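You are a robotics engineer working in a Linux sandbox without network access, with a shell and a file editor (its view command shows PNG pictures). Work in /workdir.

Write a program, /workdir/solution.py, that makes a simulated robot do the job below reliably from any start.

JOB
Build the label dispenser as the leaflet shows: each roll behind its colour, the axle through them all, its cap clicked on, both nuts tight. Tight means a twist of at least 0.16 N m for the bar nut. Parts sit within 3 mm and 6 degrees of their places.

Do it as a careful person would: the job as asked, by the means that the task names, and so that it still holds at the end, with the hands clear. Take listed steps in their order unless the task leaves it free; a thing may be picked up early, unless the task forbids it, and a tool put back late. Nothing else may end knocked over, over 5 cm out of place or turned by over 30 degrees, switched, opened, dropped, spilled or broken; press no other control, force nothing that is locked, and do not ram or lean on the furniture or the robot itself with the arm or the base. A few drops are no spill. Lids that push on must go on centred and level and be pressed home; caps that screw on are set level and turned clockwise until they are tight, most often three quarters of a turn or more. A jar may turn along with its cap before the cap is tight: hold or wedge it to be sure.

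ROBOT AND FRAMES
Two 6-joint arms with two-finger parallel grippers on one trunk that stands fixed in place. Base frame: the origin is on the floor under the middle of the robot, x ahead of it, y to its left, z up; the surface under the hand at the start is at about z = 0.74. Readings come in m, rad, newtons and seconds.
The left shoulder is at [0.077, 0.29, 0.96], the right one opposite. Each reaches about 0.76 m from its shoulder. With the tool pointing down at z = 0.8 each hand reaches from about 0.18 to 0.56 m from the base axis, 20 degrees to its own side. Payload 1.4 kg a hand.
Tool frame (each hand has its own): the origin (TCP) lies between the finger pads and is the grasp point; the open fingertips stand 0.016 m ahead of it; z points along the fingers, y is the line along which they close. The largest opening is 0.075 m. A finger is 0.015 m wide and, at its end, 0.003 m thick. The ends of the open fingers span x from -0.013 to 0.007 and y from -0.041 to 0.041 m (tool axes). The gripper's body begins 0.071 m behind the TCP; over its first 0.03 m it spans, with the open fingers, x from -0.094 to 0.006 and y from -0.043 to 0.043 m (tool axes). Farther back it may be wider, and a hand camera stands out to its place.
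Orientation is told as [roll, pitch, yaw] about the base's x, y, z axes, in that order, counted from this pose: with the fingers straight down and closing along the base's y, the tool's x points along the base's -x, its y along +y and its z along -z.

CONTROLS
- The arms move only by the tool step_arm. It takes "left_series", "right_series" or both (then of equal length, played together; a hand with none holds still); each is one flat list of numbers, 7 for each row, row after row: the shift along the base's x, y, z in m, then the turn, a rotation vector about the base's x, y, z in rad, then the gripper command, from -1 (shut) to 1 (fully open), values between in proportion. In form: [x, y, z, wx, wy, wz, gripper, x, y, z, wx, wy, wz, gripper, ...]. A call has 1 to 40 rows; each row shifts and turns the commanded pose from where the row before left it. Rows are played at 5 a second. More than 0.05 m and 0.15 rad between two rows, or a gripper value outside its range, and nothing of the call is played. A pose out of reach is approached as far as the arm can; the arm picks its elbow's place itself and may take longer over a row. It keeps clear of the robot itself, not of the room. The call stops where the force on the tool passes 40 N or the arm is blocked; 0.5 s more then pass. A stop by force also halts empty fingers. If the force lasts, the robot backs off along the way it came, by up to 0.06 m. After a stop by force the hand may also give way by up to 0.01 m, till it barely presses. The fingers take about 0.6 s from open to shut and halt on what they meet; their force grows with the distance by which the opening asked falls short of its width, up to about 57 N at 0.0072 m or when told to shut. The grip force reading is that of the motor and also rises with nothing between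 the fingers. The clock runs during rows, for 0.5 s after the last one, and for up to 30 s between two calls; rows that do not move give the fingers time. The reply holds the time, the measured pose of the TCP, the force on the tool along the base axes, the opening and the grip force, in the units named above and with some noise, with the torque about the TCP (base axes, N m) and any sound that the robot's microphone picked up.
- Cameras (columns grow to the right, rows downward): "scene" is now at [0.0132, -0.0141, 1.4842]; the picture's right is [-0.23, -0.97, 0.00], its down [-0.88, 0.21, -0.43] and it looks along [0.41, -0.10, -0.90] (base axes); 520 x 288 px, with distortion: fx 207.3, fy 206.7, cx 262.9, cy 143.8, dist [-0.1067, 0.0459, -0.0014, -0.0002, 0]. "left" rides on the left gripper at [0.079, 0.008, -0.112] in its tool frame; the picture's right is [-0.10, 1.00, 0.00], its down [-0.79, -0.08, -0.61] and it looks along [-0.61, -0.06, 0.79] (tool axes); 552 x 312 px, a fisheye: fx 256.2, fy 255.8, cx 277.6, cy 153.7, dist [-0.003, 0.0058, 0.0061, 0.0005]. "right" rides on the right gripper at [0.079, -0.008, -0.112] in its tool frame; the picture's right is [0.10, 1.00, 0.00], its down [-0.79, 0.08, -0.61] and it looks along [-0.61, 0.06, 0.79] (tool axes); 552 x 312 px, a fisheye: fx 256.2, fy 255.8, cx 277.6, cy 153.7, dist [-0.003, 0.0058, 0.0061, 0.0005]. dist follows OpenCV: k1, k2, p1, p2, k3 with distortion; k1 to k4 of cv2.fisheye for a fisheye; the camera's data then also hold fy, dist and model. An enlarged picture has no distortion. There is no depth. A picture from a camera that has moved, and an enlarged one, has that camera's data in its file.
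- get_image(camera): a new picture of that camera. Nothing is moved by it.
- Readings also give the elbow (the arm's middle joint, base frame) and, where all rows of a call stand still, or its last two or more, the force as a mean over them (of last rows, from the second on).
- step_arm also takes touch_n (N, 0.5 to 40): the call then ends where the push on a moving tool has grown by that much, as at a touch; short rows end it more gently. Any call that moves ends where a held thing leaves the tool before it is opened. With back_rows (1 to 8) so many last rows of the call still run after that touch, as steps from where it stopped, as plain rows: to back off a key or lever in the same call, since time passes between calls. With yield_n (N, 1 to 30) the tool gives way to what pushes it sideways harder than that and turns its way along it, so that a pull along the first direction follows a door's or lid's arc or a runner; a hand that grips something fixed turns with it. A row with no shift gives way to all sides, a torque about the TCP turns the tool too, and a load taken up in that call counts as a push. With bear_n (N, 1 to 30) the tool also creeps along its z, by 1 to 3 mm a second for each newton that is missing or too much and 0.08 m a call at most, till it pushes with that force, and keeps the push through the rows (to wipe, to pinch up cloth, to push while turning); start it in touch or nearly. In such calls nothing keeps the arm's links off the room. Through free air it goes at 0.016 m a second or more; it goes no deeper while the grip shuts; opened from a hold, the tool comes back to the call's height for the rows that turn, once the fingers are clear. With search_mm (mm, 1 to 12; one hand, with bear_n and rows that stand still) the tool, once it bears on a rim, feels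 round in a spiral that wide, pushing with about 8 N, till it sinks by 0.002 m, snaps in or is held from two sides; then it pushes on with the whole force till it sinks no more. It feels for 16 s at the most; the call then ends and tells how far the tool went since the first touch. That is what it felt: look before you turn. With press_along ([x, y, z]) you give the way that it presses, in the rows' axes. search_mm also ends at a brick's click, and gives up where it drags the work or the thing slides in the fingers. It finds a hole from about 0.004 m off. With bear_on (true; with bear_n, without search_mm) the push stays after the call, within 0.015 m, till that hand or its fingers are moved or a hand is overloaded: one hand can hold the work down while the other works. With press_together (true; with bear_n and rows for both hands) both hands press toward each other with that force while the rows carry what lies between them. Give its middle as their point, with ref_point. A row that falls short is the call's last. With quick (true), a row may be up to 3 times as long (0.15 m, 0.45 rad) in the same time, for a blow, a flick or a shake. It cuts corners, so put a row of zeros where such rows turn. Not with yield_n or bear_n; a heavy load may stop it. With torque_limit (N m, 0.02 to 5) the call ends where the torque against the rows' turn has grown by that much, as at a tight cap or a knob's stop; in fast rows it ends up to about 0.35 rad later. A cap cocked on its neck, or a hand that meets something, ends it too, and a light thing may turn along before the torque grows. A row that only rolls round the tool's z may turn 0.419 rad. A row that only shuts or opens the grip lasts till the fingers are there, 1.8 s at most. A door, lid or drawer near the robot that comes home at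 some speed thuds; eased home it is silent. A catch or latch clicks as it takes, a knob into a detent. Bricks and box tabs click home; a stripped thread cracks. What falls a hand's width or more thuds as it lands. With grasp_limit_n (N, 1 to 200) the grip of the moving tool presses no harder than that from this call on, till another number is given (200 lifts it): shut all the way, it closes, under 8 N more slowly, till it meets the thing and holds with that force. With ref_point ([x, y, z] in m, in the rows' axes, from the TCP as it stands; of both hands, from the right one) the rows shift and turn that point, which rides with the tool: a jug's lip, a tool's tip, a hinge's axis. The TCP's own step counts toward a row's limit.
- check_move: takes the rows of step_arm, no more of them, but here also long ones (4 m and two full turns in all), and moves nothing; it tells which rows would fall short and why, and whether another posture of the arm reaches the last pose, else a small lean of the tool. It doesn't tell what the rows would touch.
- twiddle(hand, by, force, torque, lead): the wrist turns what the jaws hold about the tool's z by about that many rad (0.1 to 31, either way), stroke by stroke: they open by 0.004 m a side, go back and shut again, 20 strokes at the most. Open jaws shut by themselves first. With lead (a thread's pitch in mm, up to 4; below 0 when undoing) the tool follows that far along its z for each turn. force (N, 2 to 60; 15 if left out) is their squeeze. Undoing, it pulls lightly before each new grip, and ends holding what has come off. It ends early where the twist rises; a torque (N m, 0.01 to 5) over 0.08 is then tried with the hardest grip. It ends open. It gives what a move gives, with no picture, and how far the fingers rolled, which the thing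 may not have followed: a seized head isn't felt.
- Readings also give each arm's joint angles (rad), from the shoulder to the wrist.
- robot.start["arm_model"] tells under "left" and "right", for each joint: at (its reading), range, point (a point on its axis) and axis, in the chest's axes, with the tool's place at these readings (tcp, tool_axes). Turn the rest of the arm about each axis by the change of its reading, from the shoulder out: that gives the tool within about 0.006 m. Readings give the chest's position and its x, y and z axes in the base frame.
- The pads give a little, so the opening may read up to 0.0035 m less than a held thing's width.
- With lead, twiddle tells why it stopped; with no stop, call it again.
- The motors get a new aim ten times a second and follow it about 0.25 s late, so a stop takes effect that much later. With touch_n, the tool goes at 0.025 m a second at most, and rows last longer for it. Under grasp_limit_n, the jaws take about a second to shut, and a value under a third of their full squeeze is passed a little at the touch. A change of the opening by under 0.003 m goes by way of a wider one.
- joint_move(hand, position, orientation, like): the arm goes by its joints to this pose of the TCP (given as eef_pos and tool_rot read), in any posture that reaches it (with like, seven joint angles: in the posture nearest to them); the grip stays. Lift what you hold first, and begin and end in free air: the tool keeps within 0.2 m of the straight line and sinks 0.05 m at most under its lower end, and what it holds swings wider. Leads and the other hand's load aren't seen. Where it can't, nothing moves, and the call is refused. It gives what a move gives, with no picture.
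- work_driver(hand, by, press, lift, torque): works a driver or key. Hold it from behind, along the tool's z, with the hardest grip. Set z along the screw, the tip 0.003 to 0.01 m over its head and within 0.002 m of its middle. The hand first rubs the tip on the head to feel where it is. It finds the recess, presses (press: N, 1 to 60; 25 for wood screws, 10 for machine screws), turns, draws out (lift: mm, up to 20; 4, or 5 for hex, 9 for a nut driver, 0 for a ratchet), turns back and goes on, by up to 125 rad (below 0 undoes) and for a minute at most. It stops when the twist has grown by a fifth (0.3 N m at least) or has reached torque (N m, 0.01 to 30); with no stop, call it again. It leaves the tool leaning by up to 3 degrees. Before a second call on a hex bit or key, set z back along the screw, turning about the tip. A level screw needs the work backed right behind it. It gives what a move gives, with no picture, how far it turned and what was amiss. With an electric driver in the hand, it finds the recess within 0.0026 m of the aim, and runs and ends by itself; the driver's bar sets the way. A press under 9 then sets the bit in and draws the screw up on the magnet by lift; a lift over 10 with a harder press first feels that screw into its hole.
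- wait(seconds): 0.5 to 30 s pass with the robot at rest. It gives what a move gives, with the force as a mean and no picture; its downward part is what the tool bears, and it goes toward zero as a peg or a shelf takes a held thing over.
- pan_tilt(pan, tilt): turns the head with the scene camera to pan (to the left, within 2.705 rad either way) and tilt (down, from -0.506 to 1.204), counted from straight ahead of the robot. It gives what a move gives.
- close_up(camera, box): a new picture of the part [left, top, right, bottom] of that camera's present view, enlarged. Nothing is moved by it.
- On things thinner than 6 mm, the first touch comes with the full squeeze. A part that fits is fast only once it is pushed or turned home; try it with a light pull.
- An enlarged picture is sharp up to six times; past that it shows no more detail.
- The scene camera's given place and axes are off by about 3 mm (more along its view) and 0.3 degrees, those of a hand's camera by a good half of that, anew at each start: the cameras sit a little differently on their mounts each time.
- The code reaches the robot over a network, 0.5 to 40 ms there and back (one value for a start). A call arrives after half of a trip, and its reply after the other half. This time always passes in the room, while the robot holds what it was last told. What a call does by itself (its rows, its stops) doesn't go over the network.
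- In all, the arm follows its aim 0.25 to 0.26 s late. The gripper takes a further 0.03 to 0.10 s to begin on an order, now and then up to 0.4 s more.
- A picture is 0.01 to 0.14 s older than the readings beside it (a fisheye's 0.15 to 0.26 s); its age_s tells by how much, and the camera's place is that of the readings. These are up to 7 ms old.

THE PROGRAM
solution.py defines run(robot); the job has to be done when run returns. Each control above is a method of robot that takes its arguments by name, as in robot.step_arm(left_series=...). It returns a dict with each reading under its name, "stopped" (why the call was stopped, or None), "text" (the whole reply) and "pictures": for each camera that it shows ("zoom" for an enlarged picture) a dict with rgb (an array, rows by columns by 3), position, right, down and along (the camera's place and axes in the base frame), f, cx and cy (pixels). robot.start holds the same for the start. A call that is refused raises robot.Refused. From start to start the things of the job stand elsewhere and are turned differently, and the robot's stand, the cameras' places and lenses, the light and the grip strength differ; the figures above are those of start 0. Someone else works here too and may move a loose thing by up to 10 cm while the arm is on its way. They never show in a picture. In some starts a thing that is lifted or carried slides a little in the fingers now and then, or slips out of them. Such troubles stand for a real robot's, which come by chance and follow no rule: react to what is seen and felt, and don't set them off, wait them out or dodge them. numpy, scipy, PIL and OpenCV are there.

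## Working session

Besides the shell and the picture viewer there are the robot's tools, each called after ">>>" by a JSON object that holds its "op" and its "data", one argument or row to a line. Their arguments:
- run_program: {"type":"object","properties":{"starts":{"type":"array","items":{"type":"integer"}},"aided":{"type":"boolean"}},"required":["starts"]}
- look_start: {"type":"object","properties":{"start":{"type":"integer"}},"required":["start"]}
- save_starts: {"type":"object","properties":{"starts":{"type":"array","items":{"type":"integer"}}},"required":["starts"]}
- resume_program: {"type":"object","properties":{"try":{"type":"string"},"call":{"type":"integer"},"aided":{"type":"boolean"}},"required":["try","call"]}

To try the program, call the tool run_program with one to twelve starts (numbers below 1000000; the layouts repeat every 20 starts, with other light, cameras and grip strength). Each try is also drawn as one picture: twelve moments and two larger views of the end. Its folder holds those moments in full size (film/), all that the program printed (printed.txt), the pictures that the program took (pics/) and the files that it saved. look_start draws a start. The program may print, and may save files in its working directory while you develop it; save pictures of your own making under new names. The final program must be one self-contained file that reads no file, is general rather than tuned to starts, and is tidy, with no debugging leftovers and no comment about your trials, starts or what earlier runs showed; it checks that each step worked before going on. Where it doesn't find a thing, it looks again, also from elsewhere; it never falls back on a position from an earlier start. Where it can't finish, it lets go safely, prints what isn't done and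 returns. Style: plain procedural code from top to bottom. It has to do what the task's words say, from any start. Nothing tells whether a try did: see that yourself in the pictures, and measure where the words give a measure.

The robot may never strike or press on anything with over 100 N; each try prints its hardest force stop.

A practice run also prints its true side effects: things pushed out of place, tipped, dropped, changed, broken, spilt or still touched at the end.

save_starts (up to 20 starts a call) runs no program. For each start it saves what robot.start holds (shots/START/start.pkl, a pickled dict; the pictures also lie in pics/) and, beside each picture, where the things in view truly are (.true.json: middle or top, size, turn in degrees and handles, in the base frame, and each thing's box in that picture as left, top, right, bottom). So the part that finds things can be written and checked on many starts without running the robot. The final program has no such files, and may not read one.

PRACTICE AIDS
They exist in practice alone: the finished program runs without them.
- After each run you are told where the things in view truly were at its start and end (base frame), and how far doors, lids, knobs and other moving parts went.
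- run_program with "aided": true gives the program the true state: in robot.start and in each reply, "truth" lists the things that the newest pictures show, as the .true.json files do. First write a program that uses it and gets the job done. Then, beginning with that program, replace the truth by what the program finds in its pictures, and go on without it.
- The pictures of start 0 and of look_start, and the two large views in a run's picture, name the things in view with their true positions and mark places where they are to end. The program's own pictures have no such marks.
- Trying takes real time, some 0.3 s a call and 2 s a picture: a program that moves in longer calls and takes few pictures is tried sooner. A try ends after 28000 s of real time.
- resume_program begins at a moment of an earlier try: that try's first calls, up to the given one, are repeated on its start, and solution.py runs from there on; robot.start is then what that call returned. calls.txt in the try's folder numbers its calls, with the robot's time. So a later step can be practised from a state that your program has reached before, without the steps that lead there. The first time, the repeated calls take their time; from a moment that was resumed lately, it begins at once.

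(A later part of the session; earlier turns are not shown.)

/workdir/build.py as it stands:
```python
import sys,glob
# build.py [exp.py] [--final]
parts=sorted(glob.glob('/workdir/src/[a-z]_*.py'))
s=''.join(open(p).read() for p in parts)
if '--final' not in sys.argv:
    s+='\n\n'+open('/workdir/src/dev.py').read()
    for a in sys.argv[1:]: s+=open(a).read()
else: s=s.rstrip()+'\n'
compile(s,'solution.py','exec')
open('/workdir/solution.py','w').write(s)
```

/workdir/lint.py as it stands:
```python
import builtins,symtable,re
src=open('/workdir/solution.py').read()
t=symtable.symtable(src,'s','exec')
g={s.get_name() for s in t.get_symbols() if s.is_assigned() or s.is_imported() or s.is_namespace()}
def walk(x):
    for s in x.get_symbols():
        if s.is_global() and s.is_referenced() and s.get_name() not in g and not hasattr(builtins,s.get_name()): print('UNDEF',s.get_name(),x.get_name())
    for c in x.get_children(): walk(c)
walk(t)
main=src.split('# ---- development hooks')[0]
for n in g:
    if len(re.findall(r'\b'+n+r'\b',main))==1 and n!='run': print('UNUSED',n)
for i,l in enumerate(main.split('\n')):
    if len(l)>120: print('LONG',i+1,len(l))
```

```bash
cd /workdir && cat ex.sh; ls runs | tail -30 | tr '\n' ' '; echo; grep -n -m3 "slipped" runs/025_start60/log.txt runs/027_start80/log.txt | cut -c1-200; cat t43.py; cat src/dev.py
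```

```text
#!/bin/bash
# ex.sh run from to [grep -v pattern]   compact log excerpt
sed -n "$2,$3p" runs/$1/log.txt | grep -v "${4:-fit.* base .* ok}" | sed -E 's/step_arm //; s/ +/ /g; s/\[ /[/g; s/ \]/]/g; s/-?0\. /0 /g; s/-?0\.\]/0]/g; s/ M \[[^]]*\]//; s/ t=[0-9.]*//; s/, /,/g' | cut -c1-${5:-150}
024_start47 024_start49 024_start51 024_start54 024_start55 025_start60 025_start61 025_start62 025_start63 025_start65 025_start66 025_start67 025_start68 025_start69 025_start71 025_start72 025_start73 026_start3 027_start64 027_start70 027_start74 027_start75 027_start76 027_start77 027_start78 027_start79 027_start80 027_start81 027_start87 027_start92 
runs/025_start60/log.txt:197:PRINT Trying again: the bar slipped out of the right hand.
runs/027_start80/log.txt:150:PRINT Trying again: the bar slipped out of the right hand.
# fallen-part planning sweep: t43.py seed n kind restindex
exec(open('off.py').read())
LAY=sorted({(0.332,-0.1),(0.332,-0.05),(0.332,0),(0.332,-0.15),(0.382,-0.05),(0.382,-0.1),(0.382,-0.15),(0.382,0),(0.432,-0.1),(0.432,-0.05),(0.432,0),(0.432,0.05)})
rng=np.random.default_rng(int(sys.argv[1])); kind=sys.argv[3]; height,tilt=RESTS[kind][int(sys.argv[4])]; out=[]; t0=time.time()
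if len(sys.argv)>5: exec(sys.argv[5])
for it in range(int(sys.argv[2])):
    W=LAY[it%12]
    load('023_start35','s0')
    rel={n:where(n,'base') for n in PARTS}
    for a in ARMS.values():
        BELIEF['mean'][a['offset']]=rng.normal(size=6)*JOINT_OFFSET; BELIEF['mean'][a['shoulder']]=rng.normal(size=6)*SHOULDER_ERROR
    set_frame('base','room',pose((*W,0.771)),np.zeros(6))
    for n in PARTS: set_frame(n,'base',rel[n],np.zeros(6))
    ROBOT['stands']=[(FRAMES[n]['kind']+' stand',rel[n]) for n in DIVIDERS+END_PLATES+['axle']]
    victim=KIT[kind][rng.integers(len(KIT[kind]))]
    for st in steps():
        fn=st[1].__name__
        if fn=='put_in': name,seat=st[2:4]; relays=st[4] if len(st)>4 else (); kw=(GRIPS[FRAMES[name]['kind']],HANDS,0.0)
        elif fn=='screw_on':
            name,hand=st[2:]; stud=STUDS[hand]; seat=shifted(stud,NUT_START*Z); relays=[shifted(stud,(y-stud[1,3])*Y) for y in (0,0.04,-0.04,0.08,-0.08)]+globals().get('NUT_RELAYS',[]); kw=(GRIPS['nut'][:1],[hand],0.0)
        elif fn=='push_axle_home': name='axle'; seat=shifted(SLOTS[-1],-(AXLE_HALF+0.008)*Y); relays=(); kw=(GRIPS['axle'],['right'],FIRST_FEED+0.003)
        else: name='cap'; seat=CAP_SEAT; relays=CAP_RELAYS; kw=(GRIPS['cap'],['left'],0.0)
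        if name==victim: break
        set_frame(name,'base',AXLE_SEAT if name=='axle' else seat,np.zeros(6))
    things=obstacles(name)+[(k,where('base')@at) for k,at in ROBOT['stands']]
    while True:
        s=rng.uniform(0,1); p=rel[name][:3,3]*(1-s)+seat[:3,3]*s+rng.normal(size=3)*0.04
        yaw=rng.uniform(0,7) if kind not in ('bar','axle') else rng.normal()*0.15
        c=pose(p,turn(yaw*Z)@turn(tilt*X)); c[2,3]=support((where('base')@c)[:3,3])-0.771+height
        P=apply(where('base')@c,SHAPES[kind]['points'])
        if np.ptp(support(P))<0.001 and c[2,3]-height<-0.01 and not any(pokes(kind,k,inverse(o)@where('base')@c,0.002) or pokes(k,kind,inverse(where('base')@c)@o,0.002) for k,o in things): break
    set_frame(name,'base',c,np.zeros(6)); s=''
    try:
        for _ in range(3):
            p=plan_route(name,seat,free(relays),*kw)
            s+=f"{p['hand'][0]}{[i for i,g in enumerate(GRIPS[kind]) if g[1] is p['grip']][0]}"
            if 'relay' not in p: break
            set_frame(name,'base',p['end'],np.zeros(6)); s+='>'
        else: s+='LOOP'
    except Trouble: s+='FAIL(%.0f,%.0f,%.0f)'%(*c[:2,3]*1e3,np.degrees(yaw)%360)
    out.append(s)
print(kind,sys.argv[4],sum('FAIL' in s or 'LOOP' in s for s in out),'of',len(out),' '.join(out),f'{time.time()-t0:.0f}s',flush=True)
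# ---- development hooks
import time as _time, pickle as _pickle, os as _os
np.set_printoptions(precision=2, suppress=True, linewidth=200)
_LOG = open('log.txt', 'w')
_T0 = _time.time()
_N = {'calls': 0, 'fit': 0}
def log(*a):
    print(*a, file=_LOG, flush=True)
def mm(v):
    v = np.asarray(v, float)
    return np.r_[v[:3] * 1e3, np.degrees(v[3:])].round(2)
def pm(T):
    return mm(difference(T, pose()))
class _Counted:
    def __init__(s, robot): s._r = robot; s.start = robot.start; s.Refused = robot.Refused
    def __getattr__(s, k):
        f = getattr(s._r, k)
        def g(**kw):
            r = f(**kw); _N['calls'] += 1
            if 'truth' in r: ROBOT['truth'] = r['truth']
            if k not in ('close_up', 'get_image'):
                h = kw.get('hand') or ('left' if 'left_series' in kw else 'right')
                extra = [l for l in r['text'].split('\n') if not l.startswith(('t:', 'left_', 'right_', 'chest', 'head pan', 'left joints', 'right joints'))]
                n = len(kw.get(h + '_series', [])) // 7
                tot = np.reshape(kw.get(h + '_series', [0] * 7), (-1, 7)).sum(0)
                log(f"#{_N['calls']} t={r.get('t')} {k} {h} n={n} d={mm(tot[:6])}", {a: b for a, b in kw.items() if 'series' not in a and a != 'hand'} or '', 'p', r.get(h + '_eef_pos'), 'F', r.get(h + '_wrist_force'), 'M', r.get(h + '_moment'), 'gap', r.get(h + '_finger_gap'), ' | '.join(extra))
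            return r
        return g
_set_up = set_up
def set_up(robot):
    _set_up(_Counted(robot))
_fit = fit
def overlay(view, name, poses, col, im):
    px = expected_edges(view, name, poses)[0]
    for u, v in px: cv2.circle(im, (int(u * 16), int(v * 16)), 14, col, -1, cv2.LINE_AA, 4)
    return im
_os.makedirs('fits', exist_ok=True); _os.makedirs('dump', exist_ok=True)
def dump(name, views, a):
    for v in views:
        if 'id' not in v:
            v['id'] = _N['view'] = _N.get('view', 0) + 1
            cv2.imwrite(f"dump/v{v['id']}.png", v['rgb'][..., ::-1], [cv2.IMWRITE_PNG_COMPRESSION, 1])
    used = np.flatnonzero(sum(np.abs(frame(n, BELIEF['mean'])[1]).sum(0) for n in [name, 'base'] + [v['camera'] for v in views]))
    _pickle.dump((name, a, [{k: v[k] for k in ('id', 'f', 'centre', 'camera')} for v in views], ARMS, FRAMES, BELIEF['mean'], used, BELIEF['cov'][np.ix_(used, used)]), open(f"dump/f{_N['fit'] + 1}.pkl", 'wb'))
def fit(name, views, *a, **k):
    before = all_poses(BELIEF['mean']); FRAMES[name].pop('match', None); t0 = _time.time()
    big = views[0]['size'].max() > 1000
    if not big: dump(name, views, a)
    ok = _fit(name, views, *a, **k)
    after = all_poses(BELIEF['mean']); _N['fit'] += 1
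    m = FRAMES[name].get('match', {})
    c = views[0]['camera']
    d = difference(before[c] @ inverse(after[c]) @ after[name], before[name])
    log(f"   fit{_N['fit']} {name} {[v['camera'][0] for v in views]} {'ok' if ok else 'FAIL'}", ' '.join(f'{b:.3g}' for b in m.values()), 'moved', mm(d).round(1))
    for i, v in enumerate(views if ok or not big else []):
        if big and _N.get('big') == (name, round(ok, 1)): continue
        _N['big'] = name, round(ok, 1)
        im = np.ascontiguousarray(v['rgb'][..., ::-1])
        overlay(v, name, after, (0, 255, 0) if ok else (0, 0, 255), im)
        cv2.imwrite(f"fits/{_N['fit']:04d}_{i}.jpg", im)
    return ok
def snap(tag):
    ROBOT['ncalls'] = _N['calls']
    _pickle.dump(({k: v for k, v in ROBOT.items() if k != 'robot'}, ARMS, FRAMES, BELIEF), open(f'snap_{tag}.pkl', 'wb'))
    log('SNAP', tag, 'call', _N['calls'], 'wall', round(_time.time() - _T0), 'cpu', round(_time.process_time()))
def restore(robot, path):
    a, b, c, d = _pickle.load(open(path, 'rb'))
    for t, v in ((ROBOT, a), (ARMS, b), (FRAMES, c), (BELIEF, d)):
        t.clear(); t.update(v)
    ROBOT['robot'] = _Counted(robot)
    if 'stands' not in ROBOT:
        W = pose((0.085, -0.004, -0.003)); ROBOT['stands'] = [('axle stand', W)] + [('plate stand', pose((-0.025, 0.184 + 0.037 * k, 0.024))) for k in range(7)]
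    _N['calls'] = ROBOT.get('ncalls', 0)
def truth_parts(robot):
    T = robot.start['truth']
    bar = [t for t in T if t['name'] == 'guide bar'][0]['centre']
    O = np.array([bar[0] - 0.137, bar[1], 0.771])
    set_frame('base', 'room', pose(O), [0.003, 0.003, 0.003, 1e-4, 1e-4, 0.01], 'base')
    n = 0
    for t in sorted(T, key=lambda t: t['centre'][1]):
        c = np.array(t['centre']) - O; s = [0.002, 0.002, 0.001, 0.01, 0.01, 0.01]
        if t['name'] in ('divider', 'end plate'):
            n += 1; set_frame(f'plate {n}', 'base', pose(c + 0.008 * Z), s, 'plate'); FRAMES[f'plate {n}']['dark'] = t['name'] == 'end plate'
        elif 'roll' in t['name']: set_frame(t['name'].split()[0] + ' roll', 'base', pose(c), s, 'roll')
        else:
            k = {'axle': 'axle', 'guide bar': 'bar', 'axle cap': 'cap'}[t['name']]; set_frame(k, 'base', pose(c), s, k)


KEEP = []
def keepv(tag, v):
    KEEP.append((tag, {k: v[k] for k in ('rgb', 'f', 'centre', 'camera')}, all_poses(BELIEF['mean']), {h: ARMS[h]['gap'] for h in HANDS}))
    _pickle.dump(KEEP, open('keep.pkl', 'wb'))


_nudge = nudge
def nudge(hand, goal, *a, **k):
    return _nudge(hand, goal, *a, **k)
def _wrap(fn):
    def g(*a, **k):
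        t = _time.time()
        def sh(x): return pm(x) if isinstance(x, np.ndarray) and x.shape == (4, 4) else x if isinstance(x, (str, float, int)) else '.'
        log('>>', fn.__name__, *[sh(x) for x in a])
        r = fn(*a, **k)
        if fn.__name__ == 'plan_route': log('   plan', r['hand'], round(r['cost'], 2), 'relay' in r, 'from', pm(r['start'] @ r['grip'] @ pose(rotation=TOOL_DOWN)), 'to', pm(where('base') @ r['end'] @ r['grip'] @ pose(rotation=TOOL_DOWN)), round(_time.time() - t, 1))
        if fn.__name__ in ('feel_along', 'steer', 'press_cap'): log('  ', fn.__name__, '->', round(r * 1e3, 2) if fn.__name__ == 'steer' else r)
        return r
    return g
for _f in ('plan_route', 'take', 'feed_axle', 'place', 'feel_along', 'steer', 'leave', 'put_in', 'screw_on', 'watch', 'find', 'withdraw', 'stand_down', 'start_axle', 'push_axle_home', 'click_cap', 'press_cap', 'calibrate', 'survey', 'put_back'):
    if _f in globals(): globals()[_f] = _wrap(globals()[_f])
_check_hold = check_hold
def check_hold(hand, seat, *a, **k):
    _check_hold(hand, seat, *a, **k)
    log('      at', mm(difference(where(ARMS[hand]['holds'], 'base'), seat)))
_sits = sits
def sits(name, seat, *a):
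    r = _sits(name, seat, *a); log('   sits', name, r, mm(difference(where(name, 'base'), seat))); return r

def tr(pic=True):
    if 'truth' not in ROBOT and 'truth' not in ROBOT['robot'].start: return
    if pic: ROBOT['robot'].get_image(camera='scene')
    T = ROBOT['truth']; y0 = ROBOT.get('y0', 0.0)
    def row(sel, off):
        out = []
        for t in sorted(T, key=lambda t: -t['centre'][1]):
            if sel(t['name']):
                y = (t['centre'][1] - y0) * 1e3
                out.append(f"{(y - off + 17) % 34 - 17:+.0f}/{(t['centre'][2] * 1e3) % 100:.0f}/{t['tilt']}")
        return ' '.join(out)
    log('   TRUE plates', row(lambda n: n in ('divider', 'end plate'), 0), ' rolls', row(lambda n: 'roll' in n, 17), [(t['name'], t['centre'], t['tilt']) for t in T if 'axle' in t['name']])
    if 'axle' in FRAMES: log('      est axle', pm(where('axle', 'base')))


_persist = persist
def persist(step, *a):
    r = _persist(step, *a)
    ROBOT['nstep'] = ROBOT.get('nstep', 0) + 1
    if ROBOT['nstep'] in (10, 16, 17, 18): tr()
    snap(f"s{ROBOT['nstep']}")
    return r
_survey = survey
def survey():
    T = ROBOT['robot'].start.get('truth')
    _survey()
    ROBOT['y0'] = round(where('base')[1, 3] / 0.05) * 0.05
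    log('BASE', pm(where('base')))
    for n in PARTS: log('PART', n, FRAMES[n]['lost'], pm(where(n, 'base')))
    snap('s0')
_print = print
def print(*a, **k):
    if 'file' not in k: _print('PRINT', *a, file=_LOG, flush=True)
    _print(*a, **k)
def resume(robot, path):
    restore(robot, path)
    to_do = ROBOT['steps'][ROBOT.get('nstep', 0):]
    return [(s[0], globals()[s[1]], *s[2:]) for s in to_do]
_steps = steps
def steps():
    r = _steps()
    names = {id(v): k for k, v in globals().items() if not k.startswith('_')}
    ROBOT['steps'] = [(s[0], names[id(s[1])], *s[2:]) for s in r]
    snap('s0')
    return r
```

View /workdir/runs/027_start64/film.png

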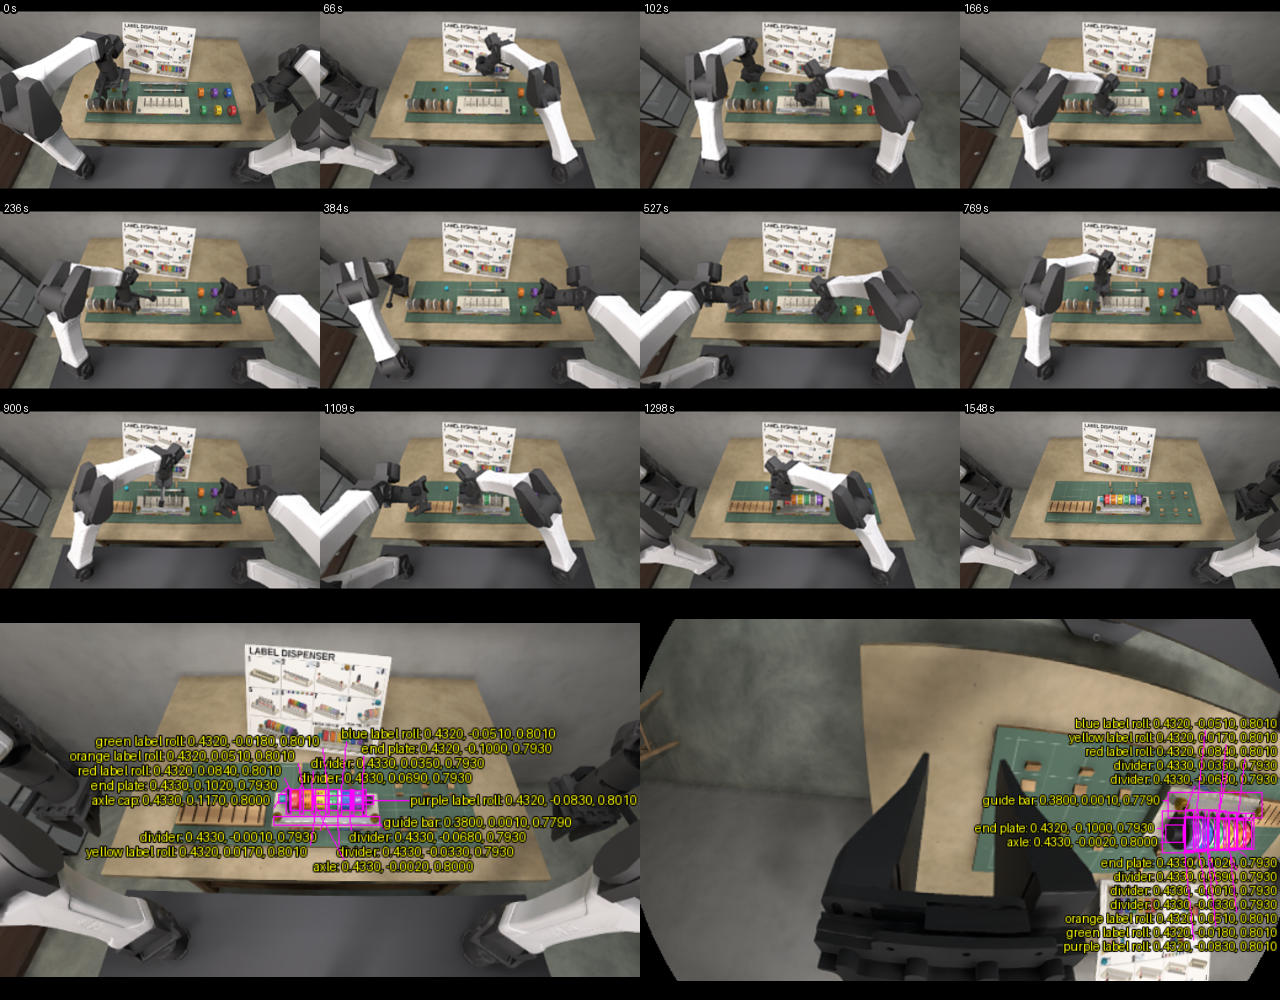

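```bash
cd /workdir && ./ex.sh 025_start60 180 235 "XXXX" 170; echo ------; ./ex.sh 027_start80 135 175 "XXXX" 170
```

```text
>> put_in bar [-52. 0 7.6 0 0 0]
 sits bar False [189.55 -0.03 -14.34 0.08 -0.37 0]
>> plan_route bar [-52. 0 7.6 0 0 0] . . . 0.0
 plan right 0.35 False from [472.32 -94.51 778.64 -4.73 -4.85 89.81] to [284.12 -94.13 793.05 0 0 89.9] 7.2
>> take bar .
#27 right n=21 d=[89.91 -55.52 -24.76 -38.45 -3.66 142.72] p [0.467,-0.0981,0.8666] F [1.6,0.5,0.6] gap 0.0323 
 fit147 bar ['r'] ok 1 127 0.673 moved [0.2 0.8 -1.4 0.1 0.1 0.1]
#29 right n=5 d=[-1.75 0.86 -62.19 -0.86 -0.11 0.47] p [0.4649,-0.0977,0.8059] F [-0.3,-0.2,2.2] gap 0.0323 
>> steer right . . 0.003
 fit148 bar ['r'] ok 1 127 0.282 moved [0.2 0.5 0 0.1 0 0.1]
 steer -> 1.01
#31 right n=5 d=[0.26 0.98 -31.33 -0.24 -0.15 0.04] p [0.4661,-0.0964,0.7738] F [-4.7,-2.8,1.4] gap 0.0323 
>> steer right . . 0.0015 2
 fit149 bar ['r'] ok 0.784 111 0.487 moved [0.2 -0.1 0 0.2 0 0]
 steer -> 1.02
#33 right n=2 d=[0 0 0 0 0 0] {'grasp_limit_n': 200} p [0.466,-0.0969,0.7737] F [-1.9,-1.6,2.2] gap 0.0154 
#34 right n=7 d=[0 0 89.76 0 0 0] p [0.4658,-0.0972,0.8593] F [4.5,2.2,0.4] gap 0.0 stopped in row 7 (right hand): the held thing left the tool; the commanded pose is now
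PRINT Trying again: the bar slipped out of the right hand.
>> withdraw
#35 right n=2 d=[0 0 0 0 0 0] p [0.4661,-0.0964,0.8607] F [-3.0,-1.5,-0.8] gap 0.012 
>> put_in bar [-52. 0 7.6 0 0 0]
>> find bar .
#36 right n=15 d=[-218.61 -390.03 103.82 3.85 4.97 -90.16] p [0.2466,-0.4875,0.9628] F [-3.5,4.5,-2.6] gap 0.012 
 fit150 bar ['s'] FAIL 0.45 251 3.45 moved [0 0 0 0 0 0]
 fit151 bar ['s'] FAIL 0.151 179 2.95 moved [0 0 0 0 0 0]
 fit152 bar ['s'] ok 0.737 247 0.804 moved [-0.7 0.7 1.4 -0.1 -0.2 0.3]
 fit153 bar ['s'] ok 0.782 248 0.562 moved [1.2 0.7 0 0.1 -0.2 0.4]
 fit154 bar ['s'] ok 0.729 247 0.791 moved [-0.7 0.7 1.4 -0.1 -0.2 0.3]
 fit155 bar ['s'] ok 0.779 249 0.747 moved [-1. -1.7 -0.5 0 -0.2 0.4]
 fit156 bar ['s'] ok 0.63 243 0.889 moved [-0.1 -2.4 0.4 0 -0.2 0.3]
 fit157 bar ['s'] ok 0.622 249 0.588 moved [-1.1 0.8 -0.4 0 -0.2 0.4]
 fit158 bar ['s'] ok 0.636 247 1.59 moved [-4.1 1.9 -1. 0 -0.2 0.4]
 fit159 bar ['s'] ok 0.578 249 0.402 moved [-0.1 0.4 0.2 0 -0.2 0.3]
 fit160 bar ['s'] FAIL moved [0 0 0 0 0 0]
 fit161 bar ['s'] ok 0.572 243 0.396 moved [0.1 0.2 0.4 0 -0.2 0.3]
 fit162 bar ['s'] ok 0.779 249 0.326 moved [0.3 0 -0.2 0 -0.2 0]
 sits bar False [189.97 0.15 -13.87 0.5 0.17 -179.59]
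>> plan_route bar [-52. 0 7.6 0 0 0] . . . 0.0
 plan right 0.4 False from [471.29 -94.34 779.39 -9.15 -9.36 89.95] to [283.89 -94.12 793.52 0 0 89.9] 2.6
>> take bar .
#46 right n=15 d=[219.71 391.11 -101.15 -8.22 -8.6 90.31] p [0.4686,-0.0974,0.8647] F [-5.5,-4.4,0.0] gap 0.0319 
 fit163 bar ['r'] ok 1 132 1.57 moved [1.5 0.7 -2.3 0 -0.7 -0.1]
#48 right n=5 d=[-3.67 0.64 -61.58 -0.45 -0.43 0.01] p [0.4643,-0.095,0.803] F [-0.4,-1.4,1.3] gap 0.0319 
>> steer right . . 0.003
 fit164 bar ['r'] ok 0.969 131 1.81 moved [0.6 2.5 -1.1 0.2 -0.5 0.3]
 steer -> 1.73
#50 right n=5 d=[1.49 0.88 -31.03 0.56 -0.87 -0.12] p [0.4658,-0.0949,0.7712] F [-5.8,-4.2,2.1] gap 0.0319 
>> steer right . . 0.0015 2
 fit165 bar ['r'] ok 0.587 138 2.49 moved [2.9 0.7 -1.4 0.2 -0.3 -0.2]
 fit166 bar ['r'] ok 0.757 144 2.68 moved [3.3 -1.9 -3.2 -0.1 -0.2 -0.2]
 fit167 bar ['r'] ok 0.797 138 1.47 moved [3.4 -3.3 -3.5 0.3 -1. -0.1]
#52 right n=2 d=[2.5 -2.05 -1.94 -0.35 -0.11 -0.1] p [0.468,-0.0959,0.7697] F [-5.3,-2.4,1.5] gap 0.0319 
 fit168 bar ['r'] ok 0.701 127 1.01 moved [-0.7 -0.9 -0.7 0.3 0.1 -0.1]
 fit169 bar ['r'] ok 0.718 131 1.46 moved [-0.6 -3.3 -1.4 0.1 0.2 -0.2]
 fit170 bar ['r'] ok 0.763 139 1.71 moved [-0.5 -9.9 -2. 0.4 0.7 -0.1]
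#54 right n=2 d=[-0.33 -1.7 -1.22 0.06 -0.06 0] p [0.4672,-0.0975,0.7678] F [1.0,1.4,3.0] gap 0.0319 
------
>> take bar .
#30 right n=21 d=[89.68 -51.74 -30.09 -39.3 -2.9 142.22] p [0.4664,-0.0966,0.8677] F [-4.5,-3.3,-0.9] gap 0.0317 
 fit98 bar ['r'] ok 1 124 1.06 moved [0.1 -1.5 -2.9 -0.2 0.2 0]
#32 right n=5 d=[-1.06 0.35 -62.9 -0.52 -0.05 0.75] p [0.4651,-0.0965,0.805] F [0.3,0.4,1.2] gap 0.0317 
>> steer right . . 0.003
 fit99 bar ['r'] ok 1 126 0.142 moved [-0.1 -0.1 -0.2 0 0 0]
 steer -> 0.34
#34 right n=5 d=[0.33 -0.08 -30.57 0.09 -0.08 0.25] p [0.4662,-0.0975,0.7747] F [-1.2,0.1,1.5] gap 0.0317 
>> steer right . . 0.0015 2
 fit100 bar ['r'] ok 0.722 126 1.39 moved [0.8 -1.8 -0.8 0 0.1 -0.2]
 fit101 bar ['r'] ok 0.714 126 1.02 moved [0.8 -2.2 -0.8 0 0.1 -0.2]
 fit102 bar ['r'] ok 0.714 126 0.8 moved [0.8 -4.5 -0.6 0.5 0 -0.2]
 steer -> 0.74
#36 right n=2 d=[0 0 0 0 0 0] {'grasp_limit_n': 200} p [0.466,-0.0977,0.7746] F [0.3,0.1,1.4] gap 0.0155 
#37 right n=7 d=[0 0 89.58 0 0 0] p [0.4655,-0.0978,0.8587] F [2.3,1.7,1.0] gap 0.0 stopped in row 7 (right hand): the held thing left the tool; the commanded pose is now
PRINT Trying again: the bar slipped out of the right hand.
>> withdraw
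#38 right n=2 d=[0 0 0 0 0 0] p [0.4655,-0.0978,0.8587] F [0.0,0.1,-1.0] gap 0.0119 
>> put_in bar [-52. 0 7.6 0 0 0]
>> find bar .
#39 right n=15 d=[-214.29 -381.21 105.14 3.57 5.19 -90.67] p [0.2508,-0.479,0.9647] F [0.6,-0.1,0.5] gap 0.0119 
 fit103 bar ['s'] FAIL 0.283 254 1.93 moved [0 0 0 0 0 0]
 fit104 bar ['s'] FAIL 0.161 186 2.93 moved [0 0 0 0 0 0]
 fit105 bar ['s'] ok 0.779 249 0.74 moved [-0.4 1.7 -0.7 0.1 -0.1 1.2]
 fit106 bar ['s'] ok 0.721 247 1.8 moved [-3.6 3.5 -1.3 0.1 -0.2 1.2]
 fit107 bar ['s'] ok 0.639 244 0.439 moved [-0.4 -0.7 -0.2 0 -0.1 1.2]
 fit108 bar ['s'] ok 0.775 249 1.1 moved [-2.7 -0.7 -1.2 0 -0.1 1.2]
 fit109 bar ['s'] ok 0.626 246 1.7 moved [-4.3 -2.4 -1. 0 -0.2 1.1]
 fit110 bar ['s'] ok 0.607 244 1.35 moved [-3.4 1.3 -1.1 0 -0.2 1.1]
 fit111 bar ['s'] ok 0.711 246 1.82 moved [-3.6 3.6 -1.3 0.1 -0.2 1.2]
 fit112 bar ['s'] FAIL moved [0 0 0 0 0 0]
 fit113 bar ['s'] ok 0.564 250 0.402 moved [-0.2 -0.7 0 0 -0.1 1.1]
 fit114 bar ['s'] ok 0.563 245 1.63 moved [-4.5 0.4 -1.2 0 -0.2 1.2]
 fit115 bar ['s'] ok 0.78 250 0.272 moved [0.2 0.1 -0.4 0.1 -0.1 0]
 sits bar False [189.63 0.08 -14.54 0.13 -0.22 1.21]
>> plan_route bar [-52. 0 7.6 0 0 0] . . . 0.0
 plan right 0.4 False from [467.12 -100.86 779.45 -8.99 -9.4 90.98] to [280.04 -101.26 794.26 0 0 90.12] 2.1
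>> take bar .
#52 right n=15 d=[215.39 382.05 -103.41 -8.14 -8.71 91.45] p [0.4673,-0.0962,0.8608] F [3.8,3.1,0.1] gap 0.032 
 fit116 bar ['r'] ok 1 129 1.94 moved [1.4 -0.2 -3.7 -0.2 -0.6 0.1]
#54 right n=4 d=[-1.71 -0.42 -59.36 -0.27 -0.62 0.18] p [0.466,-0.0961,0.8023] F [-1.0,-0.5,1.5] gap 0.032 
```

```bash
cd /workdir && cat slides.py; python slides.py 025 | cut -c1-260; python slides.py 027 | cut -c1-260
```

```text
import re,sys,glob
import numpy as np
for run in sorted(sum([glob.glob(f'runs/{a}*') for a in sys.argv[1:]],[])):
    try: L=open(run+'/log.txt').read().split('\n')
    except: continue
    held=False; out=[]; n=0
    for i,l in enumerate(L):
        if "'grasp_limit_n': 200" in l: held=True; n+=1
        if l.startswith('>> leave') or l.startswith('STROKE') or l.startswith('>> take'): held=False
        m=re.match(r"\s+fit(\d+) (.*?) (\[.*?\]) ok .*moved \[(.*)\]",l)
        if held and m and m[2]!='base':
            v=np.array(m[4].split(),float)
            if np.linalg.norm(v[:3])>2.5 or np.linalg.norm(v[3:5])>4: out.append(f"{m[2]}@{i}:{np.linalg.norm(v[:3]):.0f}mm/{np.linalg.norm(v[3:]):.0f}")
        if 'slipped' in l or 'left the' in l: out.append('SLIP@%d'%i)
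    seen={}; 
    for o in out: seen.setdefault(o.split('@')[0],o)
    print(run[5:],n,list(seen.values()))
025_start60 23 ['SLIP@195', 'bar@210:5mm/0', 'end plate 2@1219:3mm/1', 'divider 4@1339:8mm/1', 'divider 3@1399:3mm/0', 'divider 5@1450:3mm/1', 'axle@2322:11mm/5']
025_start61 22 ['bar@198:5mm/1', 'roll 4@1282:2mm/4', 'roll 5@1868:1mm/6']
025_start62 20 []
025_start63 20 ['roll 1@1632:6mm/0', 'axle@1864:13mm/7']
025_start65 20 ['bar@189:3mm/0', 'end plate 1@698:3mm/1', 'divider 4@871:6mm/2', 'roll 4@1180:3mm/3']
025_start66 22 ['bar@199:4mm/1', 'nut 2@538:3mm/1', 'axle@1775:3mm/0']
025_start67 22 ['divider 2@857:3mm/1', 'divider 3@966:3mm/1', 'divider 5@1018:3mm/1', 'axle@1934:9mm/5']
025_start68 23 ['bar@198:8mm/0', 'roll 4@1260:2mm/4', 'roll 6@1592:0mm/6', 'axle@2008:3mm/1']
025_start69 20 ['bar@200:3mm/1', 'roll 4@1245:2mm/4']
025_start71 22 ['nut 1@267:3mm/1', 'divider 3@934:3mm/1', 'roll 4@1315:5mm/4', 'roll 3@1558:3mm/2', 'roll 5@1903:0mm/4']
025_start72 20 ['divider 4@1056:3mm/0', 'roll 1@1660:3mm/0', 'axle@1914:12mm/6']
025_start73 21 ['divider 4@1089:6mm/2', 'roll 4@1183:5mm/2', 'roll 2@1274:4mm/1', 'roll 5@1629:3mm/0', 'axle@1877:6mm/4']
027_start64 20 ['divider 1@872:4mm/2', 'roll 4@1208:3mm/2']
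027_start70 21 ['divider 3@846:3mm/0', 'roll 4@1114:4mm/8', 'roll 3@1304:3mm/6', 'roll 6@1388:2mm/5', 'roll 1@1574:4mm/5', 'roll 5@1687:3mm/3']
027_start74 20 ['roll 1@1621:3mm/1', 'roll 5@1708:4mm/1']
027_start75 21 ['end plate 2@635:3mm/0', 'roll 4@1088:3mm/5', 'axle@1746:3mm/0']
027_start76 22 ['bar@150:7mm/0', 'divider 1@1458:4mm/2', 'divider 5@1550:3mm/2']
027_start77 0 []
027_start78 20 ['end plate 2@697:4mm/1', 'divider 4@941:3mm/1', 'roll 4@1176:3mm/0', 'axle@1779:4mm/0', 'cap@1806:3mm/1']
027_start79 23 ['bar@144:3mm/0', 'divider 4@995:3mm/1', 'divider 3@1058:3mm/0', 'roll 4@1231:3mm/3']
027_start80 25 ['SLIP@148', 'bar@158:5mm/1', 'divider 2@1054:7mm/1', 'divider 5@1276:3mm/1', 'roll 4@1501:1mm/4', 'axle@2215:3mm/1']
027_start81 21 ['bar@154:5mm/1', 'end plate 2@860:4mm/2']
027_start87 22 ['divider 1@833:3mm/0', 'divider 5@1017:3mm/0', 'axle@1898:3mm/0']
027_start92 20 ['divider 5@1071:4mm/1', 'roll 2@1321:2mm/5']
```

```bash
cd /workdir && cp -r src src_exp8 && cp src_bak7/*.py src/ && python build.py && python lint.py; du -sh runs; df -h /workdir | tail -1
```

```text
UNUSED pm
16G	runs
/dev/vda        252G   18G   64G  22% /
```

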